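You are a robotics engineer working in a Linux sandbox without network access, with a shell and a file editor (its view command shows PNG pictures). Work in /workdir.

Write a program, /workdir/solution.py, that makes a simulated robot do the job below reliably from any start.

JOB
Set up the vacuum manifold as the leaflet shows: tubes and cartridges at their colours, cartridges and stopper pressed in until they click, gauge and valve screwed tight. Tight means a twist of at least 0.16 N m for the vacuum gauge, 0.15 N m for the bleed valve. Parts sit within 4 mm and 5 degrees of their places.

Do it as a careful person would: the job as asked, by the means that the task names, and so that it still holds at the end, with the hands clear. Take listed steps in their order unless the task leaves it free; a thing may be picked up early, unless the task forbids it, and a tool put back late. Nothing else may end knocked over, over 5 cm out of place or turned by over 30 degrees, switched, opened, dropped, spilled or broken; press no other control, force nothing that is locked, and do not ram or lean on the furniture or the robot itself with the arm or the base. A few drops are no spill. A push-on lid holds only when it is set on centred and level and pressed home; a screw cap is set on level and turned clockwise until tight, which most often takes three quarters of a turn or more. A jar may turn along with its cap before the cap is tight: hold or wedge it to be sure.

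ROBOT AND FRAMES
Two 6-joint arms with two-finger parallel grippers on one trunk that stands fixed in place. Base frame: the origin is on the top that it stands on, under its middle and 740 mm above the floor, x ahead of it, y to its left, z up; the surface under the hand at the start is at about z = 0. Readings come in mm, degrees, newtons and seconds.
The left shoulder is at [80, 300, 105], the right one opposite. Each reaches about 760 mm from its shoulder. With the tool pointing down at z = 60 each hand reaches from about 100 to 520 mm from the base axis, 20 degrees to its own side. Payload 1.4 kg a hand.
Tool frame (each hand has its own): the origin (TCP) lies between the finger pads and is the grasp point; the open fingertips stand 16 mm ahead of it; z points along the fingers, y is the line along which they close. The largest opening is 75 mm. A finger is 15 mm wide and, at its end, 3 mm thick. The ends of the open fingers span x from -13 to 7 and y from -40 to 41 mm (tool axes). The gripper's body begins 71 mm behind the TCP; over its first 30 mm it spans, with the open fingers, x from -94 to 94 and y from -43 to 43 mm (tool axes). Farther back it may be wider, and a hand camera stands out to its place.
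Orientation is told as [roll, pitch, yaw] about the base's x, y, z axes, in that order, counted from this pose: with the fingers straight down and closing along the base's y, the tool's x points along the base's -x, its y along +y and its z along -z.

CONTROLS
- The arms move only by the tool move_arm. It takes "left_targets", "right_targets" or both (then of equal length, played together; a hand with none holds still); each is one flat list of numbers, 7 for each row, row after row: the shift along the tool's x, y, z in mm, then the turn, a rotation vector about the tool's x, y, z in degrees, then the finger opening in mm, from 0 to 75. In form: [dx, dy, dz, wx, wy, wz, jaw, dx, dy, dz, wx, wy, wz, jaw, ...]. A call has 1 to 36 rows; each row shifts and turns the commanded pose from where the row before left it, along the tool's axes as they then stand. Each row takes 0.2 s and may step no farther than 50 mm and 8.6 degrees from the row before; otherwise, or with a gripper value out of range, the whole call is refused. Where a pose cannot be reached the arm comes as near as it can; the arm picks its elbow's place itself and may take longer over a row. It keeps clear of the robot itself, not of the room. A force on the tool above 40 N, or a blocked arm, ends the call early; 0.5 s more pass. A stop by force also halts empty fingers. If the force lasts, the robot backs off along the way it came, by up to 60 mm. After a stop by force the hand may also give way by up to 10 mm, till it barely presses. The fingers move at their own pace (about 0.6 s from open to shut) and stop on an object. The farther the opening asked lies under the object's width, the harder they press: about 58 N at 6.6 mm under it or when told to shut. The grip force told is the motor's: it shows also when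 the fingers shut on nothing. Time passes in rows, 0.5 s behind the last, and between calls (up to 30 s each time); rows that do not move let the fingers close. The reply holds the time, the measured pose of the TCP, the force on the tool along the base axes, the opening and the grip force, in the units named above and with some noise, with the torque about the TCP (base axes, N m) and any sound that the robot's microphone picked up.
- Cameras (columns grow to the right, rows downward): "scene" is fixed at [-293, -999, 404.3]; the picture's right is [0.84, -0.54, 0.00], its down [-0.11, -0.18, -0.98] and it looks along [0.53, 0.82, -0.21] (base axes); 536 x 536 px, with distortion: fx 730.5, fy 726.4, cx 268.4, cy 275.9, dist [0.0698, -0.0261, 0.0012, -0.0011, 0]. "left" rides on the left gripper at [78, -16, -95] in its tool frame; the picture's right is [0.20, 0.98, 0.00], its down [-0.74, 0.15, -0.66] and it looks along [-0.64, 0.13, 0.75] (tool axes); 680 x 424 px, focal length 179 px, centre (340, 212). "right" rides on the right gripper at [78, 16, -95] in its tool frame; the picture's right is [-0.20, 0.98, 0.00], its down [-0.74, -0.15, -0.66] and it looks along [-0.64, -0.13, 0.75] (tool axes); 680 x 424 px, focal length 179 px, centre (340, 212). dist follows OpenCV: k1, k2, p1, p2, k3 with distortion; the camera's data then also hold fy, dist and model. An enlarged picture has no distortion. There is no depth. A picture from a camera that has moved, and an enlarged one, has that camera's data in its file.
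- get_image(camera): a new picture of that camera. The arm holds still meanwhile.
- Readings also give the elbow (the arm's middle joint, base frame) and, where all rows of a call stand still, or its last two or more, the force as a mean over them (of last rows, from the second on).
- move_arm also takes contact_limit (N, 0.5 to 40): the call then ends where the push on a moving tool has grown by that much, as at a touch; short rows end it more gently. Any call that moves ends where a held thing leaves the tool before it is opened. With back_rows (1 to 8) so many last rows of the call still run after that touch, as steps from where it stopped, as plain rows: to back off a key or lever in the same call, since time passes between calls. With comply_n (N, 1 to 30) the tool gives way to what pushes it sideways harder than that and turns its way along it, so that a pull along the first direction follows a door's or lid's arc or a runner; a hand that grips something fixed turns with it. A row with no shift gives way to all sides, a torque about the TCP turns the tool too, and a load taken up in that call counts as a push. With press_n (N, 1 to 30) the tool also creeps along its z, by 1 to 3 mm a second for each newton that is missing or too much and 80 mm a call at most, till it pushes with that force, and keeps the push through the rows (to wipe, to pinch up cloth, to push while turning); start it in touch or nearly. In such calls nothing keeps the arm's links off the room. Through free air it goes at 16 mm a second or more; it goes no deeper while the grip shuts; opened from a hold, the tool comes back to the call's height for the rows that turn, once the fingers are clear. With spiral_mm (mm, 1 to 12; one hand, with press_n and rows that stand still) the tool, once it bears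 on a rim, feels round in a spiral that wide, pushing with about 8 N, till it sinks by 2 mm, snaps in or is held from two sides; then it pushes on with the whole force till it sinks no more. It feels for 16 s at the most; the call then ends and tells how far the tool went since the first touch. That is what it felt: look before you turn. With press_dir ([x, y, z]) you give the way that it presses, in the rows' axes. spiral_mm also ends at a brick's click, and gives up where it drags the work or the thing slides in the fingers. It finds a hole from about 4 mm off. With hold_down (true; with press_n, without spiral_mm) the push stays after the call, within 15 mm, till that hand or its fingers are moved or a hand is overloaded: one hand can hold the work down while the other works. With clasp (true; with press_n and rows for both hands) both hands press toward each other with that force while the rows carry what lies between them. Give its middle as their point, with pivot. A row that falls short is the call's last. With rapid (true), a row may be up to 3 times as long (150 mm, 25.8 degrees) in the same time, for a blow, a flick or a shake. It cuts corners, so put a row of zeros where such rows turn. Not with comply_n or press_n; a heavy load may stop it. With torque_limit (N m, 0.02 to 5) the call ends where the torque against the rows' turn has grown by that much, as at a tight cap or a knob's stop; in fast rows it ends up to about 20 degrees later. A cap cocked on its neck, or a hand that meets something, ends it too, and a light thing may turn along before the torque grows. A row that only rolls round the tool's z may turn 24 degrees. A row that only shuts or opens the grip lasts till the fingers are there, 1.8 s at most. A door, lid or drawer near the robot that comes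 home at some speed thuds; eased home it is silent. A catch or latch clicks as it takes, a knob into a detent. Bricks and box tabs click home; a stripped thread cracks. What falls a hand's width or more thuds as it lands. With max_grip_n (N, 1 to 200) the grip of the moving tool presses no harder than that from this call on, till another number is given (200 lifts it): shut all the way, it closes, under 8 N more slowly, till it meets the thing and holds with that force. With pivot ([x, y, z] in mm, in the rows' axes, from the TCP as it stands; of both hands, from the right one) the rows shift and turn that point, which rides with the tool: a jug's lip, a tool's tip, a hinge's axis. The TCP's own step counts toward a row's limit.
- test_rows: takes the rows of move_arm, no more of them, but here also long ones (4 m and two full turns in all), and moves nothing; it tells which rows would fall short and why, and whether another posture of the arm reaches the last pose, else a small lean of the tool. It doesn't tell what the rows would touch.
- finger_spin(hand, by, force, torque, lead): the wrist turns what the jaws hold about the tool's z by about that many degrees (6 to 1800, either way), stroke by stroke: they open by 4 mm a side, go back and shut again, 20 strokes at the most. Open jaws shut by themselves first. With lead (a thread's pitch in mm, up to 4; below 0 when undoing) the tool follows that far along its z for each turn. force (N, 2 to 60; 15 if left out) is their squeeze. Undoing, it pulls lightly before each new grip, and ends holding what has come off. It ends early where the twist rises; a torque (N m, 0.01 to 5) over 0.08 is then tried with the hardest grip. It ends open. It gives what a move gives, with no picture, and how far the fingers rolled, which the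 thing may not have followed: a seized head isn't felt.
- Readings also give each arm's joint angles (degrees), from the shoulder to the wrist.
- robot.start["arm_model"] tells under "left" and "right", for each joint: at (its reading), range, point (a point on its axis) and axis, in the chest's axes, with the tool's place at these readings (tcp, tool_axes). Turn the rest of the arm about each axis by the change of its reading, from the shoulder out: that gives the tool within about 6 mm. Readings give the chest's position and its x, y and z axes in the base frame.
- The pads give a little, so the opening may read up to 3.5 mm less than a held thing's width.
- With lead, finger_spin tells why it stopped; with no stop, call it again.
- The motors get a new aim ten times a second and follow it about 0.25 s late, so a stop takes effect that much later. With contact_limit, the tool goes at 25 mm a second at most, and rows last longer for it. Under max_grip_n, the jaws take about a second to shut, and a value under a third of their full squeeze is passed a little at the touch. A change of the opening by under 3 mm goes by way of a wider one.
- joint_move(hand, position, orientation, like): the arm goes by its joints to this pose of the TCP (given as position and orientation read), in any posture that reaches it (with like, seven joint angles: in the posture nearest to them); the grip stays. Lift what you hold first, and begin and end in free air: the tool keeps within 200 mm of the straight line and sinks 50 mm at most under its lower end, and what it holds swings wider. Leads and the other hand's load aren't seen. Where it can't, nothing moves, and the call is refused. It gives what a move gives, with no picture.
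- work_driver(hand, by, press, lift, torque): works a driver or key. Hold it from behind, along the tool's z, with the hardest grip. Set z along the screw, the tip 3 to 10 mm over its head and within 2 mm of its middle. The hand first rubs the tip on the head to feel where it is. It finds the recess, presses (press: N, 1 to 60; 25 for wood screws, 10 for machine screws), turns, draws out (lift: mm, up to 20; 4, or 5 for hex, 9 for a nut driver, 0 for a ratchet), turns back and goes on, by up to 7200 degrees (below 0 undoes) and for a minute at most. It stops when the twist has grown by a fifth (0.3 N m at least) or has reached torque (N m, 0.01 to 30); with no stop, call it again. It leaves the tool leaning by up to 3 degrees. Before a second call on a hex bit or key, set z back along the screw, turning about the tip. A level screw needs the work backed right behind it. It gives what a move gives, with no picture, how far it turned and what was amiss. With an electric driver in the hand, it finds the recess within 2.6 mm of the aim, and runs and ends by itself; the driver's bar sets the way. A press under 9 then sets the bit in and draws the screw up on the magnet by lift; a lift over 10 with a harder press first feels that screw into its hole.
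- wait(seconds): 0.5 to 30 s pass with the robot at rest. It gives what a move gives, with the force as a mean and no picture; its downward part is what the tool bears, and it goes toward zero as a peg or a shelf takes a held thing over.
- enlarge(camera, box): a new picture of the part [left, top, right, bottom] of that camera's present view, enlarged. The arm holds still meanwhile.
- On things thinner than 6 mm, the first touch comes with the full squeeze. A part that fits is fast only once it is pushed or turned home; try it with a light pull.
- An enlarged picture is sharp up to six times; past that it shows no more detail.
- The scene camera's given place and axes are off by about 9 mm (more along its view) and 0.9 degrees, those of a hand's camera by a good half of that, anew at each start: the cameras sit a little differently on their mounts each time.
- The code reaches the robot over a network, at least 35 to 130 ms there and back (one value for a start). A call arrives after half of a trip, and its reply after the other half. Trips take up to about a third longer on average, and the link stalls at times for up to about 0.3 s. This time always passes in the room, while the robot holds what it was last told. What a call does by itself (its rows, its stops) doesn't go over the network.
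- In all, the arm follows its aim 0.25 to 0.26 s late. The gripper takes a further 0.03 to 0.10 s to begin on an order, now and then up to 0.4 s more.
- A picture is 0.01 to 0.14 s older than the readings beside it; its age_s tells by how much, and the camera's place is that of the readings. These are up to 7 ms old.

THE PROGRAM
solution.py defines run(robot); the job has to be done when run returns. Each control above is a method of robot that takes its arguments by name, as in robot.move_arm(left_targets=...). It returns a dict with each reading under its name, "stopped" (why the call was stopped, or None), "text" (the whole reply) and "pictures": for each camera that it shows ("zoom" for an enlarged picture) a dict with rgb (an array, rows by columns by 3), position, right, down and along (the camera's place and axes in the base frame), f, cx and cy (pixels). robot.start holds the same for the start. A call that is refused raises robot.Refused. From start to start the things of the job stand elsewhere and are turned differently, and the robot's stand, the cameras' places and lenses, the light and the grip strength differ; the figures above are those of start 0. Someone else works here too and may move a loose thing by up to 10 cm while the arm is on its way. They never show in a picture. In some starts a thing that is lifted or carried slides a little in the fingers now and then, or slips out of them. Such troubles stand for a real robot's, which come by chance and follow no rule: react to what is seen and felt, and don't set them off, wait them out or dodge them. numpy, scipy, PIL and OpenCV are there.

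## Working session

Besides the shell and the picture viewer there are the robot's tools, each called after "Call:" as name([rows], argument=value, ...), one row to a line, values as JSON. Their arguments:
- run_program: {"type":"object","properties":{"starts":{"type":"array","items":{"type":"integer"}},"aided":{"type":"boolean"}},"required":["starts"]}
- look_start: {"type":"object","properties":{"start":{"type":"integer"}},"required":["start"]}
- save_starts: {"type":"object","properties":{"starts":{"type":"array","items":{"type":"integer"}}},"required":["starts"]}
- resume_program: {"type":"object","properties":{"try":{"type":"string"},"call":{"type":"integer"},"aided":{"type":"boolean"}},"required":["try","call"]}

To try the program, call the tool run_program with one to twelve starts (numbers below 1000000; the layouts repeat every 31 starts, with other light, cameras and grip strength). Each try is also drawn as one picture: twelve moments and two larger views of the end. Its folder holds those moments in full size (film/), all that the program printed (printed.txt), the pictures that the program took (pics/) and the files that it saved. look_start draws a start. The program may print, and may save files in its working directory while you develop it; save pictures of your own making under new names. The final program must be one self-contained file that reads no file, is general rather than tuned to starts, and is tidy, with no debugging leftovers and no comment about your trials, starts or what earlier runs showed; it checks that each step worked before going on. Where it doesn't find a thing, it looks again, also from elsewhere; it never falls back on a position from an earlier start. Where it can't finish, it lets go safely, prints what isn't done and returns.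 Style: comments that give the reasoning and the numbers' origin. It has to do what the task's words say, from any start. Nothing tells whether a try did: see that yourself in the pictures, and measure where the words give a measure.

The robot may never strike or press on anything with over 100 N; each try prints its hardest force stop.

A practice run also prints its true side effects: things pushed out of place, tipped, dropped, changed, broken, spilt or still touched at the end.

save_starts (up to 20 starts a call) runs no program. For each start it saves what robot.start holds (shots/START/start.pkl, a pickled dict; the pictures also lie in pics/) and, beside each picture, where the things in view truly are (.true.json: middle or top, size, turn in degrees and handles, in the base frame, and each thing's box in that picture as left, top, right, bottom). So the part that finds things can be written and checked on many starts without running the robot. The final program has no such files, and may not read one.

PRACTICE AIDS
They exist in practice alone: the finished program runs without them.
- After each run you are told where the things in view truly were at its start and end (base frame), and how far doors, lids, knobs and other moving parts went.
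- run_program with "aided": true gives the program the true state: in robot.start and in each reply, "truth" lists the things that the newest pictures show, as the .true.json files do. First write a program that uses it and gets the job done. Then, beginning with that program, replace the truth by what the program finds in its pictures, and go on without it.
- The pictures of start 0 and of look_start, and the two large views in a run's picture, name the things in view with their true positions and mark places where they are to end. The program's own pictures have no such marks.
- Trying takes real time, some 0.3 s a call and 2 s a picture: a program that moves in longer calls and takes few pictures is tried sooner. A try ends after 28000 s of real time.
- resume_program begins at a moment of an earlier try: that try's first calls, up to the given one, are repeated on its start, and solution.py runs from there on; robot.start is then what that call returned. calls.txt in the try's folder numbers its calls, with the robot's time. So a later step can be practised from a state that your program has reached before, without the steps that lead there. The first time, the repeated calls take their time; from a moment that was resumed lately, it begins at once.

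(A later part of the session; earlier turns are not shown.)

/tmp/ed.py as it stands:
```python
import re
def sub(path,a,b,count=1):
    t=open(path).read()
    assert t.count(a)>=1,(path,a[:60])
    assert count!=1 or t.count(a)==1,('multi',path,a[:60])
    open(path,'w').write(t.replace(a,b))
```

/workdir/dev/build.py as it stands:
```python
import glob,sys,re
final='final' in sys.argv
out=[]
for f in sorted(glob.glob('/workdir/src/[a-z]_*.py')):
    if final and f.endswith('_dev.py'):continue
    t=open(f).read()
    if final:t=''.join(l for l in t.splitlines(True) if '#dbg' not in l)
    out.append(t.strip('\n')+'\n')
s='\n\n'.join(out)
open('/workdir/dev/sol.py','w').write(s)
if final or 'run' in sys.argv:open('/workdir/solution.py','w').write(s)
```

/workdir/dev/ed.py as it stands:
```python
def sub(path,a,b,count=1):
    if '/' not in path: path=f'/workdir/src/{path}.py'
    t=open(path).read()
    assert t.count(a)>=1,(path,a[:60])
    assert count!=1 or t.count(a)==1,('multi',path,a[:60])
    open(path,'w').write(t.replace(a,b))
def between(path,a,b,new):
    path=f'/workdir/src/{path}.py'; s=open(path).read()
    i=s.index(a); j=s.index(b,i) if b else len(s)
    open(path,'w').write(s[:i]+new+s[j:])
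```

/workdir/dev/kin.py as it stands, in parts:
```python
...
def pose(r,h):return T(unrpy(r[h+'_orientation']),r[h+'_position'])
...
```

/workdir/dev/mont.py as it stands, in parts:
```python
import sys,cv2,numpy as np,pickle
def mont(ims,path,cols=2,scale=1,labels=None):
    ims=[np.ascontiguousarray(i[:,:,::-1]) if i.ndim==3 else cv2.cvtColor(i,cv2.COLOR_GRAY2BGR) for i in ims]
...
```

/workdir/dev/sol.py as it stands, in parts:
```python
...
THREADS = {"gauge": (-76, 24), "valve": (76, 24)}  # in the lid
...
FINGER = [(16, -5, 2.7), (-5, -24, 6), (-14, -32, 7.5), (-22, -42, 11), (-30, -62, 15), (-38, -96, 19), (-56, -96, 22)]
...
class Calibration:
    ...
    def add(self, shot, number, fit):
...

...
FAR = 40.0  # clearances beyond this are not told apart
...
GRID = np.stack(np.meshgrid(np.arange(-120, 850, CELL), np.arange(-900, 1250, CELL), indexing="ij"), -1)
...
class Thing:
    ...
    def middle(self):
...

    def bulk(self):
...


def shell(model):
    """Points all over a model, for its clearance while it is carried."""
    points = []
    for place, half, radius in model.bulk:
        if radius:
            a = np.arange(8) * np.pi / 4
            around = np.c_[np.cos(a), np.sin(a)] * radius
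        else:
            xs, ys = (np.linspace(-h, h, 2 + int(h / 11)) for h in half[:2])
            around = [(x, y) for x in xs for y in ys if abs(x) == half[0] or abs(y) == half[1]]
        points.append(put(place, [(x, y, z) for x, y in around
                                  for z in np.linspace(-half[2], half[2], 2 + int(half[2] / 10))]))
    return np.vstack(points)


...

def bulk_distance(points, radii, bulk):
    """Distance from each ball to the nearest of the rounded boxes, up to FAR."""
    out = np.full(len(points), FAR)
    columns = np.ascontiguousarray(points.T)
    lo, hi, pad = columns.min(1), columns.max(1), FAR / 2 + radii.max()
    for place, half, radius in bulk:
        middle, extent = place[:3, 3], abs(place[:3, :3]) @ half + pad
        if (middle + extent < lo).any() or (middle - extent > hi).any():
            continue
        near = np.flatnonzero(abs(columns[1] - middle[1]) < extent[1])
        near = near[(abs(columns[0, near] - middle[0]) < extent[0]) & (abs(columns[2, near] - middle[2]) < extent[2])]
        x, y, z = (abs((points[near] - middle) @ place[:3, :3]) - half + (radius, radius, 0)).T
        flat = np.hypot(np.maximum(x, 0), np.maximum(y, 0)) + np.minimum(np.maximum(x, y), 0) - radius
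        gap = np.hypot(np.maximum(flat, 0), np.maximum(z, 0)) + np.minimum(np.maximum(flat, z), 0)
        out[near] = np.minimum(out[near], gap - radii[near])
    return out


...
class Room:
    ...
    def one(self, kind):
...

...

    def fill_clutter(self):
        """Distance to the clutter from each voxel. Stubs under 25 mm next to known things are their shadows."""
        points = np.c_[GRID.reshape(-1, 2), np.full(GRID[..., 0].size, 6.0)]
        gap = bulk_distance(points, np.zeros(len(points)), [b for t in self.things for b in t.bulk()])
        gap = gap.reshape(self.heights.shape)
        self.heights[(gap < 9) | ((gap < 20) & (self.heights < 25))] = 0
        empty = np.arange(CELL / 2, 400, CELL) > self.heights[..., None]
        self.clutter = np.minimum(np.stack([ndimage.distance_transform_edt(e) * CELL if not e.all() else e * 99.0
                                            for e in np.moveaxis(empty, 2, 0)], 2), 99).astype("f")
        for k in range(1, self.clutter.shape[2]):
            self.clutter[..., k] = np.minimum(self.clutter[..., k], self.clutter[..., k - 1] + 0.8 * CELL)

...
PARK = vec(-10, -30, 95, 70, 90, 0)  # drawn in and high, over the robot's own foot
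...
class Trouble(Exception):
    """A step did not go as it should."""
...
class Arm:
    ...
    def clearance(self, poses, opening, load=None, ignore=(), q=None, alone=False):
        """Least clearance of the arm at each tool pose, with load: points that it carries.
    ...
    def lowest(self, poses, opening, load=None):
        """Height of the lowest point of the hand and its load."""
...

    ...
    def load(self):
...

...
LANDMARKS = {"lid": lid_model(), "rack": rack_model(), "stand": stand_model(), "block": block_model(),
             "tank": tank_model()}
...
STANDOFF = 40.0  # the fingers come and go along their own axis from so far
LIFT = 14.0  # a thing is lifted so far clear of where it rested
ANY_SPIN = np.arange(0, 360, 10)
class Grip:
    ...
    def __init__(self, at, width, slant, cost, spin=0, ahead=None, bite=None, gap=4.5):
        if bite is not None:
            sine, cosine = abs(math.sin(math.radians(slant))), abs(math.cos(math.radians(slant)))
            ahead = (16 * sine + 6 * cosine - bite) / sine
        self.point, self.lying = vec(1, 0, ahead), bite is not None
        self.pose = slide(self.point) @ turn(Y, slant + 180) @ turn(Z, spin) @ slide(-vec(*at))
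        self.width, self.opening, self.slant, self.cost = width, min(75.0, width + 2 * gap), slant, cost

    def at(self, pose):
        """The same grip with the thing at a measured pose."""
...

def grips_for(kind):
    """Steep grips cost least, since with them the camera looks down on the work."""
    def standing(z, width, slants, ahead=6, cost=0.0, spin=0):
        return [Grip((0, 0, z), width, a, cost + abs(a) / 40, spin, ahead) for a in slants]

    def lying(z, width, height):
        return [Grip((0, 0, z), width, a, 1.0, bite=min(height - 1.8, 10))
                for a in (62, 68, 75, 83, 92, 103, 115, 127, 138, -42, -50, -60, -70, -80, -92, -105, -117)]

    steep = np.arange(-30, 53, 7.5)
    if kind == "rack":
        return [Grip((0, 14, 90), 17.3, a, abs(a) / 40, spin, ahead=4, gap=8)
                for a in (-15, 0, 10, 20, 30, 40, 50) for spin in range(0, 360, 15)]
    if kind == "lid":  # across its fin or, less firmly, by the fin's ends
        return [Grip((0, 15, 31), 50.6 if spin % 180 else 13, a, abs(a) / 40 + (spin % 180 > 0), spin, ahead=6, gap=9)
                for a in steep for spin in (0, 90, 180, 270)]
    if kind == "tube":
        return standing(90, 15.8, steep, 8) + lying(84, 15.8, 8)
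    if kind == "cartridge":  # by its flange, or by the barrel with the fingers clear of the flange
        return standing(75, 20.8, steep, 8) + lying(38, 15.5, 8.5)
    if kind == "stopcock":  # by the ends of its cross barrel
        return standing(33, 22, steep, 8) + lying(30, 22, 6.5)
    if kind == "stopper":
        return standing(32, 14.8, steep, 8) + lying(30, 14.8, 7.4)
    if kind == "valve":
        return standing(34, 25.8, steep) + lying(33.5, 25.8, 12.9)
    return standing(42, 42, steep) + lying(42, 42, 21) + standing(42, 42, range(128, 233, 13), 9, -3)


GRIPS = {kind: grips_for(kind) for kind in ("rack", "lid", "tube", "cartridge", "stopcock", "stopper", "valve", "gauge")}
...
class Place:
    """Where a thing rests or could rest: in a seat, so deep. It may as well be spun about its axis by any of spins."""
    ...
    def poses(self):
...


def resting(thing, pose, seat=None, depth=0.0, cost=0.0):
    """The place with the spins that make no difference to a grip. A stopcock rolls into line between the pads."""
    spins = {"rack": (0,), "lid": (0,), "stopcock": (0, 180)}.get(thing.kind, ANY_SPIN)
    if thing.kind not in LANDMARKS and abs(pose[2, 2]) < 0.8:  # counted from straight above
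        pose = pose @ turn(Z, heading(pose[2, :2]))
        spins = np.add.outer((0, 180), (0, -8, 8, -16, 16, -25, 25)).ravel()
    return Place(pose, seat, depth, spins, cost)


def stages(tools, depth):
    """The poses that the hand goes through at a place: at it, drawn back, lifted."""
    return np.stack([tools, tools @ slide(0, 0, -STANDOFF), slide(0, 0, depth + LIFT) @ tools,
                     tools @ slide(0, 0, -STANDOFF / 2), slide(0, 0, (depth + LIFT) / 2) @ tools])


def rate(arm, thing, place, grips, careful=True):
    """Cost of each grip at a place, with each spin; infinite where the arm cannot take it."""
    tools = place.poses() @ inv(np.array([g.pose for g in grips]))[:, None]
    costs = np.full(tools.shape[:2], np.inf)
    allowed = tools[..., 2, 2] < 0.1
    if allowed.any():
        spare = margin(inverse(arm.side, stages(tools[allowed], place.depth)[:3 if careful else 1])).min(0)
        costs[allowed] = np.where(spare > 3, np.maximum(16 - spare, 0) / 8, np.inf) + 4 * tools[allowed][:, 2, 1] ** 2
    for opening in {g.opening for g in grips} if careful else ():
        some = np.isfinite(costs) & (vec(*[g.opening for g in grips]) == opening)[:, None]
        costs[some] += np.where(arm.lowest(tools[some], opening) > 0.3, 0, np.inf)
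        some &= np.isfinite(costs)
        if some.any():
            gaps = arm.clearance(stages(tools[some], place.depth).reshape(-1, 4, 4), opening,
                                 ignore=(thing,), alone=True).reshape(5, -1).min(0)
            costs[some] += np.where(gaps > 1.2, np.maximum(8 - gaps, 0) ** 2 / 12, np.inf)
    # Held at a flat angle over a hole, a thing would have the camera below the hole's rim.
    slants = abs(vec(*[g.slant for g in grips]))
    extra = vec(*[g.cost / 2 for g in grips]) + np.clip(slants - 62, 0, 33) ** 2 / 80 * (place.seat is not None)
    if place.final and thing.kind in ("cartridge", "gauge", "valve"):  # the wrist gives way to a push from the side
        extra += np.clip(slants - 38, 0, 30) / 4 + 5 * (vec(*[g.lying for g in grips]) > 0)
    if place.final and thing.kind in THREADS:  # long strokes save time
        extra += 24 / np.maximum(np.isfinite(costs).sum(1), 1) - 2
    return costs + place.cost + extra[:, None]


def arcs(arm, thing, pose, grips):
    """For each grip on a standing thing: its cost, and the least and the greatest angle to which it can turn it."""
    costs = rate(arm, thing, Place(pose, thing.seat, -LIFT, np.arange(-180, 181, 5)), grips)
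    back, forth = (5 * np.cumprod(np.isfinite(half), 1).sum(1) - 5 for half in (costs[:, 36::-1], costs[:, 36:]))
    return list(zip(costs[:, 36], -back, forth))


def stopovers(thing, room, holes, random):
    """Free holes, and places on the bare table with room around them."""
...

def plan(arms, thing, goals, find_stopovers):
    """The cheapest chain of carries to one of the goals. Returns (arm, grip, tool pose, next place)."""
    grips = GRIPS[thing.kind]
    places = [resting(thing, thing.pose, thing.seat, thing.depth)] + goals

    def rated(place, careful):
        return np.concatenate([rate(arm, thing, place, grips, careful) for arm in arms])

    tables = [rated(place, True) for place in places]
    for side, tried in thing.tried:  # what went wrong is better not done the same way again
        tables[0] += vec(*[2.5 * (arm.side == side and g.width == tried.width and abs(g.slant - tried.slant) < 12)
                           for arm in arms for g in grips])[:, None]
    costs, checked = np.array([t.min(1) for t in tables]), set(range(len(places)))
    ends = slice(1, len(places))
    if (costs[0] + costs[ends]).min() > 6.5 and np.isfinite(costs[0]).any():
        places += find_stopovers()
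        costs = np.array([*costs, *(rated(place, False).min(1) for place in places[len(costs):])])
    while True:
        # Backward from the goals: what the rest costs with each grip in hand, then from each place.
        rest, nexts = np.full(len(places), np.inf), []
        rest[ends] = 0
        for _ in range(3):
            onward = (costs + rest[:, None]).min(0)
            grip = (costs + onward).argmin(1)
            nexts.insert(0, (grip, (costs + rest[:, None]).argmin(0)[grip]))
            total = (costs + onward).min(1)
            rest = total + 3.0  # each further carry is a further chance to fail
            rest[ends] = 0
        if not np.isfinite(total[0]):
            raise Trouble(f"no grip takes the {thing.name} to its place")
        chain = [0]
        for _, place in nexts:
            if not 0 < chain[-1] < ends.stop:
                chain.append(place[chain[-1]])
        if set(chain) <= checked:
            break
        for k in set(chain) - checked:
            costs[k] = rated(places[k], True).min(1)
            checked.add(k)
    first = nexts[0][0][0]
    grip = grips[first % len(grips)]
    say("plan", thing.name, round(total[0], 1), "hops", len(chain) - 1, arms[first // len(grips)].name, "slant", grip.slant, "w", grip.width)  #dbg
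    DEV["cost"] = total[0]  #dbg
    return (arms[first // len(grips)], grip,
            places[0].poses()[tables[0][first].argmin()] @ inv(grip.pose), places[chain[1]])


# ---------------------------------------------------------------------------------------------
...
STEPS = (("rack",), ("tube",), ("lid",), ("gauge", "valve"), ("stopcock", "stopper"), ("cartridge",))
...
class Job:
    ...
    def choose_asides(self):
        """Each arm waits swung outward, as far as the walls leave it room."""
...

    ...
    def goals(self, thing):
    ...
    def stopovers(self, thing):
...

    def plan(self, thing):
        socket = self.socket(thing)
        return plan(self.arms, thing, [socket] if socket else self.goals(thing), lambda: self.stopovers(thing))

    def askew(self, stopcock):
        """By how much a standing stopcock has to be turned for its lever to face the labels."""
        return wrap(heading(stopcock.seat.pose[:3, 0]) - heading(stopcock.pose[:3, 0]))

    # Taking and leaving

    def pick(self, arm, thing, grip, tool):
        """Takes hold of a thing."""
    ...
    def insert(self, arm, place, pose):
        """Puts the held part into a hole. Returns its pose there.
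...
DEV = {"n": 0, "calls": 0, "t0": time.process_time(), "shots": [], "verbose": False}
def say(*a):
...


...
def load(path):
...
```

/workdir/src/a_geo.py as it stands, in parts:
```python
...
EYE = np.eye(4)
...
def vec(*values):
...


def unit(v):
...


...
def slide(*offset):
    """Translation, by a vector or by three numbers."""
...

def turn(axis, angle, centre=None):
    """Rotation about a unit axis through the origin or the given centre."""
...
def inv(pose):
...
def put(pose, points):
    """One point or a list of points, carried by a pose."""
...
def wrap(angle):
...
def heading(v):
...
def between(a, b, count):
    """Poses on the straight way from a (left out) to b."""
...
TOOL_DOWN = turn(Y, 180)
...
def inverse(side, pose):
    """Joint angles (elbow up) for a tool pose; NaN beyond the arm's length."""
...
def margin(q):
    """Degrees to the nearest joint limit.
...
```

View /tmp/w/m1.png

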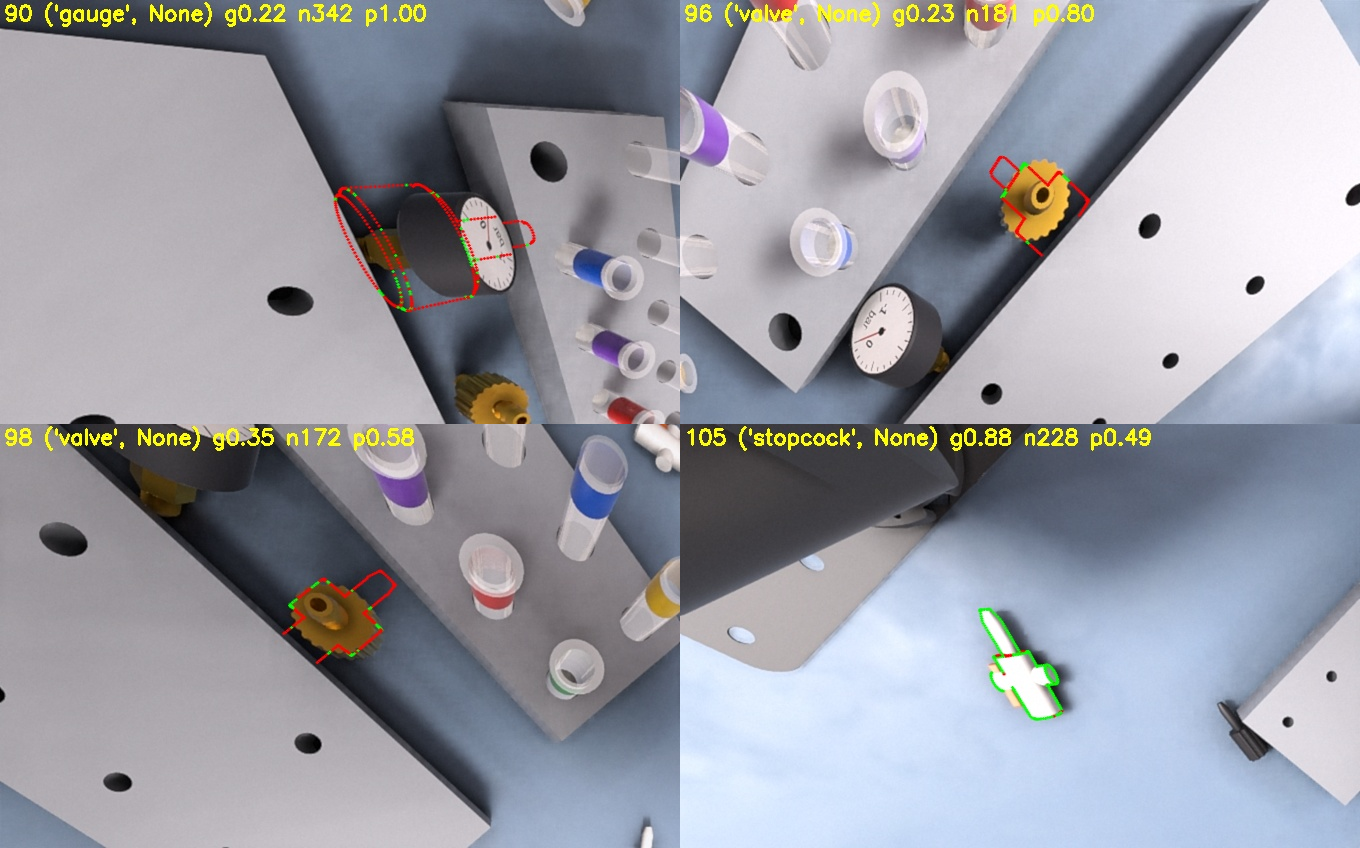

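View /tmp/w/m.png

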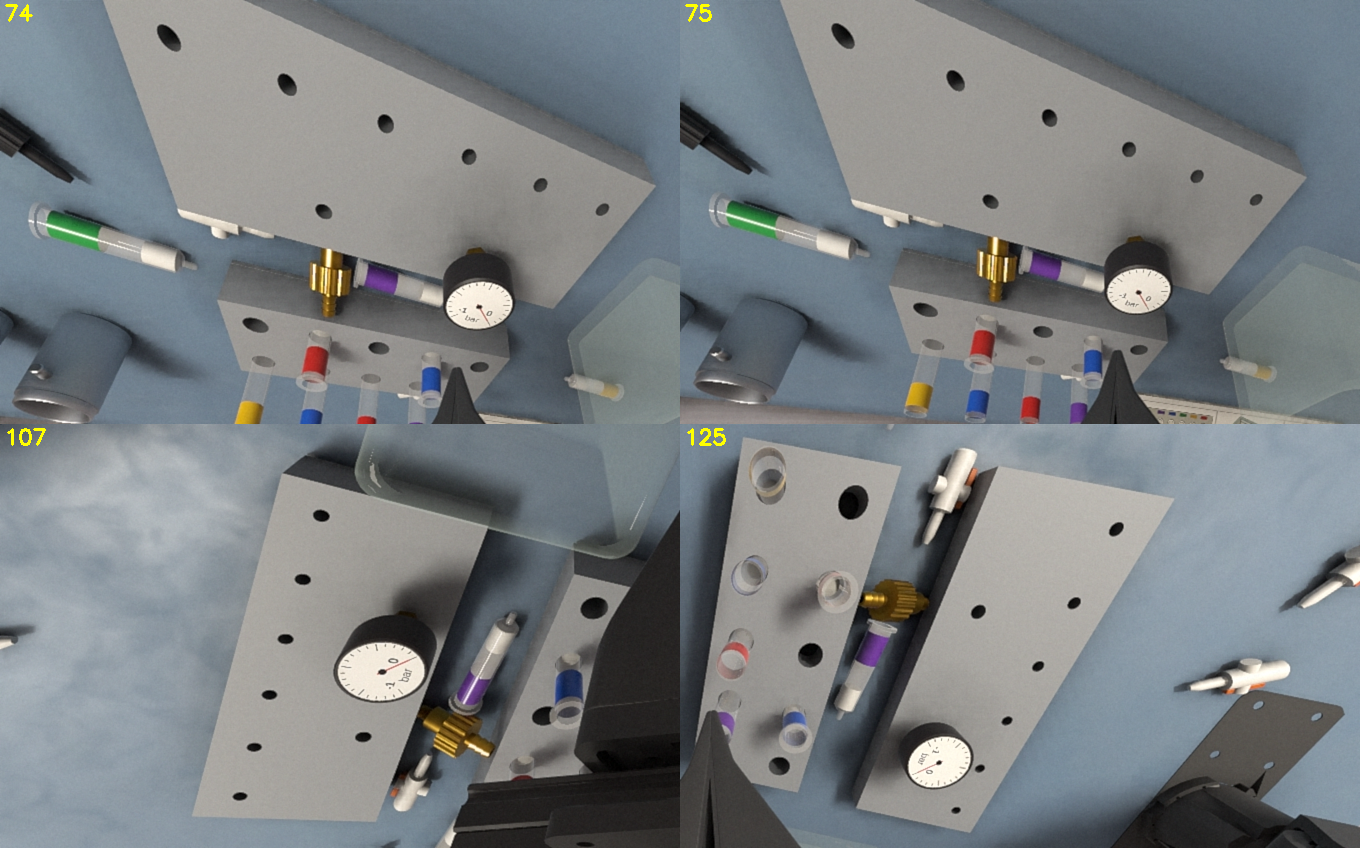

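```bash
cd /workdir && cat > dev/dry.py <<'EOF'
import sys; sys.path.insert(0,'/workdir/dev')
from off import *
import os,time; os.chdir('/tmp/w')
sol.say=lambda *a: None
RUNS={0:'017_start0',9:'017_start9',15:'017_start15',**{k:f'025_start{k}' for k in (1,2,3)}}
for p in sorted(glob.glob('/workdir/runs/*/found.pkl')):
    r=p.split('/')[-2]
    if int(r[:3])>=26: RUNS[int(r.split('start')[1])%31]=r
def diag(job,t,pl=None):
    pl=pl or resting(t,t.pose,t.seat,t.depth); out=[]
    for arm in job.arms:
        for g in GRIPS[t.kind]:
            tools=pl.poses()@inv(g.pose); st=stages(tools,pl.depth)
            m=margin(inverse(arm.side,st)).min(0); low=arm.lowest(tools,g.opening)
            gap=arm.clearance(st.reshape(-1,4,4),g.opening,ignore=(t,),alone=True).reshape(5,-1)
            for k in range(len(m)):
                if low[k]>-6 and tools[k,2,2]<.1: out.append((min((m[k]-3)/2,gap[:,k].min()-1.2,low[k]-.3),arm.name[0],int(g.slant),int(pl.spins[k]),'m',round(float(m[k])),'gap',gap[:3,k].round().astype(int).tolist(),'low',round(float(low[k]),1)))
    return max(out,key=lambda o:o[0]) if out else None
def dry(k):
    job=load('/workdir/runs/'+RUNS[k]+'/found.pkl')[0]
    for a in job.arms: a.aside=PARK
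    if job.room.one('tank') is None: return
    job.choose_asides(); costs=[]
    for kinds in STEPS:
      todo=sorted([t for t in job.room.things if t.kind in kinds],key=lambda t:t.seat is None); late=[]
      for t in todo:
            for hop in range(4):
                try: arm,grip,tool,place=job.plan(t); cost=DEV['cost']
                except Trouble as e:
                    if t not in late and t is not todo[-1]: late.append(t); todo.append(t); break
                    d=diag(job,t)
                    print(k,'FAIL',t.name,t.middle.round(),'hd',round(heading(t.pose[:3,2])),d and (round(d[0],1),)+d[1:]); place=job.goals(t)[0]; cost=None
                if hop==0 and cost and cost>10: print(k,'   ',round(cost,1),t.name,t.middle.round())
                t.pose,t.seat,t.depth=place.pose,place.seat,place.depth
                if place.final: t.done=True;break
if __name__=='__main__':
    for k in map(int,sys.argv[1:] or sorted(RUNS)): dry(k)
EOF
(python3 dev/dry.py 0 1 2 3 4 5 6 7 > /tmp/w/d1.txt &  python3 dev/dry.py 8 9 10 11 12 13 15 > /tmp/w/d2.txt; wait); cat /tmp/w/d1.txt /tmp/w/d2.txt
```

```text
0 FAIL stopcock [488. 132.   5.] hd 79 (np.float64(-2.2), 'l', -105, 0, 'm', -1, 'gap', [-1, -1, -1], 'low', 0.3)
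0 FAIL stopper [ 332. -490.    7.] hd -167 (np.float64(-4.2), 'r', 62, 180, 'm', 6, 'gap', [-3, -3, -3], 'low', 1.6)
0     18.1 green cartridge [ 384. -300.    8.]
0 FAIL yellow cartridge [490.  40.   7.] hd 161 (np.float64(-7.2), 'l', -70, -25, 'm', 5, 'gap', [-6, 3, -6], 'low', -4.7)
1 FAIL stopcock [462. 161.   6.] hd 35 (np.float64(-17.2), 'l', 115, 164, 'm', 58, 'gap', [-12, -16, -12], 'low', -3.2)
1     10.0 green cartridge [ 373. -292.    8.]
2 FAIL stopcock [408.  26.   7.] hd -140 (np.float64(-9.9), 'l', -105, 16, 'm', 31, 'gap', [-9, 1, -2], 'low', -2.5)
2 FAIL stopcock [ 498. -124.    7.] hd -75 (np.float64(-2.2), 'r', -117, 8, 'm', 8, 'gap', [-1, 6, -1], 'low', -0.3)
2     15.4 green cartridge [ 477. -411.    9.]
2 FAIL yellow cartridge [ 368. -137.    9.] hd 150 (np.float64(-5.6), 'l', -50, -25, 'm', 36, 'gap', [0, -4, 0], 'low', -3.4)
3 FAIL stopcock [ 589. -147.    6.] hd -46 (np.float64(-1.3), 'r', -92, 8, 'm', 3, 'gap', [6, 40, 20], 'low', -1.0)
3     16.0 yellow cartridge [356.  21.   9.]
3     17.4 green cartridge [ 358. -254.    9.]
3 FAIL red cartridge [ 368. -122.    8.] hd -116 (np.float64(-4.1), 'r', -70, -25, 'm', 16, 'gap', [3, 30, 3], 'low', -3.8)
3 FAIL purple cartridge [387.  54.   9.] hd 101 (np.float64(-1.5), 'r', 127, 180, 'm', 43, 'gap', [2, 15, 0], 'low', 2.2)
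4     11.2 green cartridge [ 409. -345.    9.]
4 FAIL blue cartridge [ 351. -145.    9.] hd -84 (np.float64(-4.2), 'l', 103, 188, 'm', 17, 'gap', [-3, -3, -3], 'low', 0.1)
5     11.6 stopcock [ 155. -220.    7.]
5     10.7 stopcock [ 489. -314.    7.]
5 FAIL stopcock [ 324. -472.    7.] hd -95 (np.float64(-4.3), 'r', 115, 164, 'm', 18, 'gap', [-3, 3, -3], 'low', -2.8)
5 FAIL stopcock [  98. -405.    6.] hd -153 (np.float64(-2.3), 'r', 83, 172, 'm', 17, 'gap', [-1, 38, 13], 'low', -0.8)
5     15.1 green cartridge [ 360. -540.    9.]
6     12.8 valve [ 344. -186.   12.]
6 FAIL stopcock [349. -32.   7.] hd -80 (np.float64(-1.1), 'r', -42, 8, 'm', 33, 'gap', [0, 2, 4], 'low', -0.7)
6 FAIL stopcock [186. 265.   6.] hd 173 (np.float64(-2.6), 'l', -105, 8, 'm', 18, 'gap', [-1, 2, -1], 'low', -1.0)
6     15.8 green cartridge [ 384. -342.    9.]
6 FAIL yellow cartridge [473.   2.   9.] hd 152 (np.float64(-2.9), 'r', 103, 164, 'm', -3, 'gap', [1, 12, 1], 'low', -1.8)
7 FAIL valve [ 350. -477.   13.] hd 0 (np.float64(-2.0), 'r', 103, 188, 'm', 30, 'gap', [-1, 26, 1], 'low', 0.2)
7     10.2 stopcock [ 100. -425.    7.]
7 FAIL stopcock [ 429. -164.    7.] hd 155 (np.float64(-16.0), 'r', -70, 25, 'm', 5, 'gap', [-13, -15, -13], 'low', -5.1)
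7 FAIL stopper [ 346. -238.    7.] hd 143 (np.float64(-5.8), 'r', -80, -25, 'm', 36, 'gap', [-3, 10, -5], 'low', -3.9)
7     14.9 green cartridge [ 372. -524.    9.]
7 FAIL yellow cartridge [ 356. -242.    9.] hd 165 (np.float64(-1.5), 'r', -70, -16, 'm', 45, 'gap', [3, 9, 3], 'low', -1.2)
8 FAIL stopcock [436. -66.   7.] hd -57 (np.float64(-1.0), 'r', 103, 180, 'm', 12, 'gap', [6, 1, 3], 'low', 2.0)
8 FAIL stopcock [425.  23.   7.] hd 170 (np.float64(-19.7), 'l', -80, -16, 'm', 1, 'gap', [-12, -13, -15], 'low', -2.5)
8 FAIL stopcock [ 485. -166.    7.] hd 151 (np.float64(-8.4), 'r', 83, 172, 'm', -10, 'gap', [-7, -3, -5], 'low', -0.3)
8 FAIL stopcock [ 382. -216.    7.] hd 83 (np.float64(-7.0), 'r', 103, 155, 'm', 39, 'gap', [-6, 14, -6], 'low', -5.4)
8 FAIL yellow cartridge [ 404. -154.    9.] hd 177 (np.float64(-4.2), 'l', -50, 0, 'm', 22, 'gap', [-3, -2, -3], 'low', 2.2)
8 FAIL red cartridge [ 320. -212.    9.] hd 76 (np.float64(-7.8), 'r', -80, 8, 'm', 1, 'gap', [-7, 3, -6], 'low', 0.4)
9 FAIL gauge [152. -24.  25.] hd 42 (np.float64(2.3), 'l', 180, 140, 'm', 24, 'gap', [10, 14, 15], 'low', 2.6)
9 FAIL stopcock [457. 123.   7.] hd 135 (np.float64(-13.4), 'r', 127, 155, 'm', 19, 'gap', [-12, 2, -4], 'low', -5.3)
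9 FAIL stopcock [471. 177.   5.] hd 44 (np.float64(-2.4), 'l', 127, 188, 'm', 27, 'gap', [3, 1, 3], 'low', -2.1)
9 FAIL stopcock [219. 344.   7.] hd -8 (np.float64(-3.1), 'l', 115, 172, 'm', 24, 'gap', [-1, -1, -1], 'low', -0.5)
9     19.0 green cartridge [ 379. -240.    8.]
9 FAIL yellow cartridge [430.  25.   8.] hd -93 (np.float64(-4.4), 'r', -42, 16, 'm', 51, 'gap', [-3, 4, -3], 'low', -2.7)
9 FAIL purple cartridge [347. -39.   8.] hd 88 (np.float64(-6.0), 'l', -80, 8, 'm', 6, 'gap', [-5, 18, -5], 'low', -0.3)
10     11.5 stopcock [ 521. -223.    6.]
10 FAIL stopcock [ 153. -282.    7.] hd 3 (np.float64(-0.7), 'r', 75, 172, 'm', 17, 'gap', [1, 22, 2], 'low', -0.4)
10 FAIL stopcock [247. -55.   7.] hd 15 (np.float64(-7.4), 'l', 127, 155, 'm', 27, 'gap', [-6, 2, -6], 'low', -4.9)
10 FAIL stopper [ 133. -362.    7.] hd -34 (np.float64(-2.8), 'r', 75, 164, 'm', 17, 'gap', [-1, 7, -1], 'low', -2.5)
10     15.6 yellow cartridge [346. -91.   9.]
10     11.0 green cartridge [ 365. -320.    9.]
10 FAIL purple cartridge [ 347. -211.    9.] hd 87 (np.float64(-4.2), 'l', -42, 0, 'm', 47, 'gap', [-3, 10, -3], 'low', 2.3)
11 FAIL stopcock [427. -66.   7.] hd -177 (np.float64(-19.6), 'r', -60, 0, 'm', 53, 'gap', [-18, -17, -16], 'low', 1.8)
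11 FAIL stopper [ 136. -278.    7.] hd -7 (np.float64(-0.8), 'r', 75, 172, 'm', 16, 'gap', [1, 24, 6], 'low', -0.5)
11 FAIL stopcock [ 539. -299.    6.] hd 52 (np.float64(-2.0), 'r', 127, 188, 'm', 31, 'gap', [2, 33, 3], 'low', -1.7)
11 FAIL yellow cartridge [ 367. -153.    9.] hd 19 (np.float64(-0.3), 'r', 127, 188, 'm', 34, 'gap', [3, 9, 6], 'low', -0.0)
12 FAIL stopper [ 503. -431.    7.] hd 33 (np.float64(-9.6), 'r', -117, -25, 'm', -2, 'gap', [-8, -3, -5], 'low', -4.1)
12     18.5 yellow cartridge [464.   1.   9.]
13 FAIL valve [ 358. -198.   13.] hd -9 (np.float64(-1.8), 'l', 127, 172, 'm', 27, 'gap', [-1, 17, 2], 'low', 0.2)
13     10.2 stopcock [179.  13.   7.]
13 FAIL stopcock [498.   6.   7.] hd 179 (np.float64(-7.0), 'l', -42, -25, 'm', 29, 'gap', [-6, -4, -6], 'low', -5.4)
13     18.8 yellow cartridge [443.  18.   9.]
13     15.6 blue cartridge [ 366. -148.    9.]
15 FAIL lid [389. 908.  -1.] hd 0 (np.float64(-51.0), 'l', -30, 0, 'm', -99, 'gap', [25, 40, 39], 'low', 18.3)
15 FAIL stopcock [563. 272.   5.] hd 76 (np.float64(-0.1), 'l', -105, 0, 'm', 3, 'gap', [7, 40, 21], 'low', 0.2)
15 FAIL stopcock [178. 409.   6.] hd 20 (np.float64(-6.6), 'l', -105, -25, 'm', 2, 'gap', [-5, 19, -2], 'low', -5.5)
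15 FAIL stopcock [139. 309.   6.] hd 106 (np.float64(-2.1), 'l', 62, 188, 'm', 14, 'gap', [-1, 12, -1], 'low', -1.0)
15 FAIL stopper [199. 169.   7.] hd -72 (np.float64(-9.0), 'r', -50, 25, 'm', 53, 'gap', [-8, 10, 0], 'low', -3.9)
15 FAIL red cartridge [312. 221.   8.] hd -84 (np.float64(-3.9), 'l', 68, 196, 'm', 29, 'gap', [-3, 12, -1], 'low', -2.1)
15 FAIL yellow cartridge [314. 375.   8.] hd 60 (np.float64(-1.5), 'l', 127, 172, 'm', 25, 'gap', [0, 10, 2], 'low', -1.0)
15 FAIL blue cartridge [284. 354.   8.] hd 88 (np.float64(-8.2), 'l', 92, 188, 'm', 22, 'gap', [-7, 0, -7], 'low', -1.0)
```

```bash
cd /workdir && sed -n 30,90p src/a_geo.py && cat > /tmp/w/e2.py <<'EOF'
import sys; sys.path.insert(0,'/workdir/dev')
from ed import *
sub('e_room','''def shell(model):
    """Points all over a model, for its clearance while it is carried."""''','''def shell(model, step=20):
    """Points all over a model, in rings at most step apart."""''')
sub('e_room','2 + int(half[2] / 10))]))','2 + int(2 * half[2] / step))]))')
between('e_room','    def fill_clutter','        empty = np.arange','''    def fill_clutter(self):
        """Distance to the clutter from each voxel. What is low and next to a known thing is only its shadow."""
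        points = np.c_[GRID.reshape(-1, 2), np.full(GRID[..., 0].size, 6.0)]
        for thing in self.things:
            gap = bulk_distance(points, np.zeros(len(points)), thing.bulk(), 80).reshape(self.heights.shape)
            reach, low = (20, 25) if hasattr(thing.model, "length") else (32, 170)
            self.heights[(gap < 9) | ((gap < reach) & (self.heights < low))] = 0
''')
sub('e_room','''def bulk_distance(points, radii, bulk):
    """Distance from each ball to the nearest of the rounded boxes, up to FAR."""
    out = np.full(len(points), FAR)''','''def bulk_distance(points, radii, bulk, far=FAR):
    """Distance from each ball to the nearest of the rounded boxes; true up to half of far."""
    out = np.full(len(points), float(far))''')
sub('e_room','columns.max(1), FAR / 2 + radii.max()','columns.max(1), far / 2 + radii.max()')
sub('h_plan','''        self.width, self.opening, self.slant, self.cost = width, min(75.0, width + 2 * gap), slant, cost
''','''        self.width, self.opening, self.slant, self.cost = width, min(75.0, width + 2 * gap), slant, cost
        self.way = Z  # along which the fingers come and go
''')
sub('h_plan','''def grips_for(kind):''','''class Grab(Grip):
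    """A makeshift hold on a thing in a tight spot, only good for taking it to an open place.

    The fingers straddle it at any angle; as they close, they turn it into line with the pads.
    """

    def __init__(self, rest, tool, centre, opening, way, endwise):
        super().__init__((0, 0, 0), 0, 0, 0, ahead=12)
        self.opening, self.way, self.tool = opening, way, inv(rest) @ tool
        axis = rest[:3, 2]
        swing = EYE if endwise else turn(Z, wrap(2 * (heading(tool[:3, 1]) + 90 - heading(axis))) / 2, centre)
        self.pose = inv(tool) @ slide(0, 0, -1) @ swing @ rest


def grips_for(kind):''')
between('h_plan','def resting','def arcs','''def resting(thing, pose, seat=None, depth=0.0, cost=0.0):
    """The place with the spins that make no difference to a grip. A stopcock rolls into line between the pads."""
    spins = {"rack": (0,), "lid": (0,), "stopcock": (0, 180)}.get(thing.kind, ANY_SPIN)
    if thing.kind not in LANDMARKS and abs(pose[2, 2]) < 0.3:  # counted from straight above
        pose = pose @ turn(Z, heading(pose[2, :2]))
        spins = np.add.outer((0, 180), (0, -8, 8, -16, 16, -25, 25)).ravel()
    return Place(pose, seat, depth, spins, cost)


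def stages(tools, depth, ways=Z):
    """The poses that the hand goes through at a place: at it, drawn back, lifted."""
    return np.stack([tools, tools @ slide(-STANDOFF * ways), slide(0, 0, depth + LIFT) @ tools,
                     tools @ slide(-STANDOFF / 2 * ways), slide(0, 0, (depth + LIFT) / 2) @ tools])


def rate(arm, thing, place, grips, careful=True):
    """Cost of each grip at a place, with each spin; infinite where the arm cannot take it."""
    tools = place.poses() @ inv(np.array([g.pose for g in grips]))[:, None]
    ways = np.broadcast_to(np.array([g.way for g in grips])[:, None], tools.shape[:2] + (3,))
    costs = np.full(tools.shape[:2], np.inf)
    allowed = (tools[..., 2, 2] < 0.1) & np.array([[place.seat is None or not isinstance(g, Grab)] for g in grips])
    if allowed.any():
        spare = margin(inverse(arm.side, stages(tools[allowed], place.depth, ways[allowed])[:3 if careful else 1])).min(0)
        costs[allowed] = np.where(spare > 3, np.maximum(16 - spare, 0) / 8, np.inf) + 4 * tools[allowed][:, 2, 1] ** 2
    for opening in {g.opening for g in grips} if careful else ():
        some = np.isfinite(costs) & (vec(*[g.opening for g in grips]) == opening)[:, None]
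        costs[some] += np.where(arm.lowest(tools[some], opening) > 0.3, 0, np.inf)
        some &= np.isfinite(costs)
        if some.any():
            gaps = arm.clearance(stages(tools[some], place.depth, ways[some]).reshape(-1, 4, 4), opening,
                                 ignore=(thing,), alone=True).reshape(5, -1).min(0)
            costs[some] += np.where(gaps > 1.2, np.maximum(8 - gaps, 0) ** 2 / 12, np.inf)
    # Held at a flat angle over a hole, a thing would have the camera below the hole's rim.
    slants = abs(vec(*[g.slant for g in grips]))
    extra = vec(*[g.cost / 2 for g in grips]) + np.clip(slants - 62, 0, 33) ** 2 / 80 * (place.seat is not None)
    if place.final and thing.kind in ("cartridge", "gauge", "valve"):  # the wrist gives way to a push from the side
        extra += np.clip(slants - 38, 0, 30) / 4 + 5 * (vec(*[g.lying for g in grips]) > 0)
    if place.final and thing.kind in THREADS:  # long strokes save time
        extra += 24 / np.maximum(np.isfinite(costs).sum(1), 1) - 2
    return costs + place.cost + extra[:, None]


def grabs(arm, thing, count):
    """The best of so many random ways to get a slim thing between the fingers: [(cost, grab)]."""
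    rest, length, skin = resting(thing, thing.pose).pose, thing.model.length, shell(thing.model, 3)
    r = arm.random.uniform(-1, 1, (7, count))
    tools = turn(Z, 180 * r[0]) @ turn(X, 35 * r[1]) @ turn(Y, 62 * r[2]) @ TOOL_DOWN
    stations = length / 2 + (length / 2 - 3) * r[3]
    centres = put(rest, np.outer(stations, Z))
    tools[:, :3, 3] = centres - tools[:, :3, :3] @ (1, 0, 12)
    keep = margin(inverse(arm.side, tools)) > 0
    r, tools, stations, centres = r[:, keep], tools[keep], stations[keep], centres[keep]
    across = tools[:, :3, 1]
    down = unit(across * across[:, 2:] - Z)  # in the plane of the pads
    zs, backs, _ = np.array(FINGER[::-1], float).T

    def bites():
        """How far the fingertips reach down past the thing's axis."""
        return ((put(tools, [(7, 0, 16), (-5, 0, 16)]) - centres[:, None]) * down[:, None]).sum(-1).max(1)

    tools = slide(down * (6.5 + 3.5 * r[4] - bites())[:, None]) @ tools
    for _ in range(2):  # as wide as what lies between the pads, as deep as the table allows
        x, y, z = np.moveaxis(put(inv(tools) @ rest, skin), -1, 0)
        inside = (z < 18) & (x < 9) & (x > np.interp(z, zs, backs) - 2)
        lo, hi = np.where(inside, y, 99).min(1), np.where(inside, y, -99).max(1)
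        gaps = 3.5 + 1.5 * r[5]
        openings = np.clip(4 * np.ceil((hi - lo + 2 * gaps) / 4), 4, 76)
        tools = tools @ slide(np.outer((lo + hi) / 2, Y))
        for opening in np.unique(openings):
            some = openings == opening
            rise = np.maximum(0.6 - arm.lowest(tools[some], opening), 0)
            tools[some] = slide(down[some] * (rise / down[some, 2])[:, None]) @ tools[some]
    # A thing slides into line if both pads meet its sides; it can also be taken by its two ends.
    skew = np.degrees(np.arcsin(np.minimum(abs(across @ rest[:3, 2]), 0.999)))
    short = (7 + 6 * np.sin(np.radians(skew))) / np.cos(np.radians(skew)) - np.minimum(stations, length - stations)
    sidewise, endwise = (skew / 35) ** 2 + np.maximum(short, 0) / 3, 2 + ((90 - skew) / 10) ** 2
    costs = np.minimum(sidewise, endwise) + np.maximum(4.5 - bites(), 0) ** 2 / 2 + 4 * across[:, 2] ** 2 + (5 - gaps) / 2
    ways = unit(Z + np.clip(1 + 3 * r[6], 0, 3)[:, None] ** 2 * (down[:, None] @ tools[:, :3, :3])[:, 0])
    poses = stages(tools, 0, ways)
    spare = margin(inverse(arm.side, poses[:3])).min(0)
    costs += np.where((spare > 1.5) & (bites() > 2) & (hi > lo) & (openings < 76), np.maximum(12 - spare, 0) / 6, np.inf)
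    for stage in (poses[:1], poses[1:]):
        for opening in np.unique(openings[costs < 12]):
            some = (openings == opening) & (costs < 12)
            gaps = arm.clearance(stage[:, some].reshape(-1, 4, 4), opening, ignore=(thing,), alone=True)
            gaps = gaps.reshape(len(stage), -1).min(0)
            costs[some] += np.where(gaps > -1, np.maximum(7 - gaps, 0) ** 2 / 16, np.inf)
    return [(costs[k], Grab(rest, tools[k], centres[k], openings[k], ways[k], endwise[k] < sidewise[k]))
            for k in np.argsort(costs)[:6] if costs[k] < 20]


''')
between('h_plan','def plan(','    ends = slice','''def plan(arms, thing, goals, find_stopovers, tries=0):
    """The cheapest chain of carries to one of the goals, with the best of so many grabs as a first one.

    Returns (cost, arm, grip, tool pose, next place).
    """
    places = [resting(thing, thing.pose, thing.seat, thing.depth)] + goals
    makeshifts = [grabs(arm, thing, tries) if tries else [] for arm in arms]
    options = [(arm, grip) for arm, found in zip(arms, makeshifts) for grip in GRIPS[thing.kind] + [g for _, g in found]]

    def rated(place, careful):
        return np.concatenate([rate(arm, thing, place, [g for a, g in options if a is arm], careful) for arm in arms])

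    tables = [rated(place, True) for place in places]
    for k, (arm, grip) in enumerate(options):
        if isinstance(grip, Grab):
            tables[0][k] = next(cost for found in makeshifts for cost, grab in found if grab is grip)
        # What went wrong is better not done the same way again.
        tables[0][k] += 2.5 * sum(arm.side == side and grip.width == tried.width and abs(grip.slant - tried.slant) < 12
                                  for side, tried in thing.tried)
    costs, checked = np.array([t.min(1) for t in tables]), set(range(len(places)))
''')
sub('h_plan','''            raise Trouble(f"no grip takes the {thing.name} to its place")
''','''            return np.inf, None, None, None, None
''')
between('h_plan','    first = nexts[0][0][0]',None,'''    first = nexts[0][0][0]
    arm, grip = options[first]
    tool = (places[0].pose @ grip.tool if isinstance(grip, Grab)
            else places[0].poses()[tables[0][first].argmin()] @ inv(grip.pose))
    say("plan", thing.name, round(total[0], 1), "hops", len(chain) - 1, arm.name, "slant", grip.slant, "w", grip.width, grip.opening, "first", round(costs[0][first], 1))  #dbg
    DEV["cost"] = total[0], costs[0][first], len(chain) - 1  #dbg
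    return total[0], arm, grip, tool, places[chain[1]]
''')
between('j_job','    def plan(self','    def askew','''    def plan(self, thing):
        """The next carry of a thing: (cost, arm, grip, tool pose, place)."""
        socket, best = self.socket(thing), None
        for tries, enough in ((0, 12), (4000, 22), (16000, 0)):
            option = plan(self.arms, thing, [socket] if socket else self.goals(thing), lambda: self.stopovers(thing), tries)
            best = option if best is None or option[0] < best[0] else best
            if best[0] < enough or thing.seat is not None or thing.kind in LANDMARKS:
                break
        return best

''')
EOF
python3 /tmp/w/e2.py && python3 dev/build.py && python3 - <<'EOF'
s=open('/workdir/dev/dry.py').read()
a=s.index('def dry(k)'); b=s.index("if __name__")
s=s[:a]+'''def dry(k,stop=None):
    job=load('/workdir/runs/'+RUNS[k]+'/found.pkl')[0]; job.room.fill_clutter()
    for a in job.arms: a.aside=PARK
    if job.room.one('tank') is None: return
    job.choose_asides(); out=[]
    for kinds in STEPS:
      todo=sorted([t for t in job.room.things if t.kind in kinds],key=lambda t:t.seat is None); late=[]
      for t in todo:
            if stop and stop(t): return job,t
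            for hop in range(4):
                t0=time.time(); cost,arm,grip,tool,place=job.plan(t)
                if arm is None:
                    if t not in late and t is not todo[-1]: late.append(t); todo.append(t); break
                    print(k,'FAIL',t.name,t.middle.round(),'hd',round(heading(t.pose[:3,2]))); place=job.goals(t)[0]
                elif hop==0 and (cost>13 or isinstance(grip,Grab)): out.append(f"{t.kind[:5]}({t.middle[0]:.0f},{t.middle[1]:.0f}) {cost:.0f}"+(f" G{DEV['cost'][1]:.0f}" if isinstance(grip,Grab) else '')+f" {time.time()-t0:.0f}s")
                t.pose,t.seat,t.depth=place.pose,place.seat,place.depth
                if place.final: t.done=True;break
    print(k,'; '.join(out),flush=True)
'''+s[b:]
open('/workdir/dev/dry.py','w').write(s)
EOF
(python3 dev/dry.py 0 1 2 3 4 5 6 7 > /tmp/w/d1.txt 2>&1 &  python3 dev/dry.py 8 9 10 11 12 13 15 > /tmp/w/d2.txt 2>&1; wait); cat /tmp/w/d1.txt /tmp/w/d2.txt
```

```text
def vec(*values):
    return np.array(values, float)


def unit(v):
    return v / np.maximum(norm(v, axis=-1, keepdims=True), 1e-12)


def frame(rotation, position):
    pose = np.zeros(np.broadcast_shapes(np.shape(rotation)[:-2], np.shape(position)[:-1]) + (4, 4))
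    pose[..., :3, :3], pose[..., :3, 3], pose[..., 3, 3] = rotation, position, 1
    return pose


def slide(*offset):
    """Translation, by a vector or by three numbers."""
    return frame(np.eye(3), offset[0] if len(offset) == 1 else offset)


def turn(axis, angle, centre=None):
    """Rotation about a unit axis through the origin or the given centre."""
    k, a = np.cross(np.eye(3), axis), np.radians(angle)[..., None, None]
    pose = frame(np.eye(3) + np.sin(a) * k + (1 - np.cos(a)) * (k @ k), np.zeros(3))
    return pose if centre is None else slide(centre) @ pose @ slide(-centre)


def inv(pose):
    back = np.swapaxes(pose[..., :3, :3], -1, -2)
    return frame(back, -(back @ pose[..., :3, 3:])[..., 0])


def put(pose, points):
    """One point or a list of points, carried by a pose."""
    points = np.asarray(points, float)
    if points.ndim == 1:
        return pose[..., :3, :3] @ points + pose[..., :3, 3]
    return points @ np.swapaxes(pose[..., :3, :3], -1, -2) + pose[..., None, :3, 3]


def exp6(x):
    """Pose from a shift and a rotation vector (radians)."""
    return frame(Rotation.from_rotvec(np.array(x, float)[..., 3:]).as_matrix(), x[..., :3])


def log6(pose):
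    return np.concatenate([pose[..., :3, 3], Rotation.from_matrix(pose[..., :3, :3]).as_rotvec()], -1)


def adjoint(pose):
    """Carries small motions (shift, rotation) from the pose's own frame to the outer one."""
    out, r = np.zeros(pose.shape[:-2] + (6, 6)), pose[..., :3, :3]
    out[..., :3, :3] = out[..., 3:, 3:] = r
    out[..., :3, 3:] = np.cross(pose[..., :3, 3:], r, axis=-2)
    return out


def sigmas(*values):
    """Three lengths and three angles as a vector in mm and radians."""
    return np.r_[values[:3], np.radians(values[3:])]


0 stopc(488,132) 9 G1 2s; stopp(332,-490) 20 G12 1s; cartr(490,40) 17 G3 8s; cartr(384,-300) 18 G0 11s
1 stopc(462,161) 8 G1 4s
2 stopc(408,26) 9 G1 3s; stopc(498,-124) 9 G1 4s; cartr(368,-137) 19 G5 10s; cartr(477,-411) 15 G0 8s
3 stopc(589,-147) 9 G1 2s; cartr(368,-122) 15 G0 12s; cartr(356,21) 16 G1 8s; cartr(387,54) 14 G0 7s; cartr(358,-254) 18 10s
4 cartr(351,-145) 15 G1 11s
5 stopc(324,-472) 10 G2 2s; stopc(98,-405) 9 G1 2s; cartr(360,-540) 14 G0 8s
6 stopc(349,-32) 15 G8 3s; stopc(186,265) 8 G0 2s; cartr(473,2) 17 G2 8s; cartr(384,-342) 15 G0 7s
7 valve(350,-477) 12 G1 4s; stopc(429,-164) 15 G8 4s; stopp(346,-238) 12 G4 2s; cartr(356,-242) 15 G1 8s; cartr(372,-524) 14 G0 9s
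8 stopc(436,-66) 8 G1 3s; stopc(425,23) 10 G3 3s; stopc(485,-166) 9 G2 4s; stopc(382,-216) 12 G5 2s; cartr(404,-154) 14 G0 13s; cartr(320,-212) 25 G11 17s
9 gauge(152,-24) 11 G0 15s; stopc(457,123) 10 G2 3s; stopc(471,177) 8 G1 3s; stopc(219,344) 8 G0 2s; cartr(379,-240) 18 G0 11s; cartr(430,25) 21 G2 16s; cartr(347,-39) 22 G7 7s
10 stopc(153,-282) 9 G2 2s; stopc(247,-55) 18 G10 4s; stopp(133,-362) 9 G2 1s; cartr(346,-91) 15 G0 11s
11 stopc(427,-66) 19 G12 3s; stopp(136,-278) 9 G1 3s; stopc(539,-299) 8 G0 1s; cartr(367,-153) 15 G1 4s
12 stopp(503,-431) 21 G13 1s; cartr(464,1) 18 G1 13s
13 valve(358,-198) 11 G0 4s; stopc(498,6) 13 G5 1s; cartr(443,18) 18 G1 13s; cartr(366,-148) 15 G0 12s
15 FAIL lid [389. 908.  -1.] hd 0
15 stopc(563,272) 9 G0 4s; stopc(178,409) 8 G1 3s; stopc(139,309) 10 G3 3s; stopp(199,169) 20 G12 1s; cartr(312,221) 16 G2 4s; cartr(314,375) 21 G5 3s; cartr(284,354) 24 G12 9s
```

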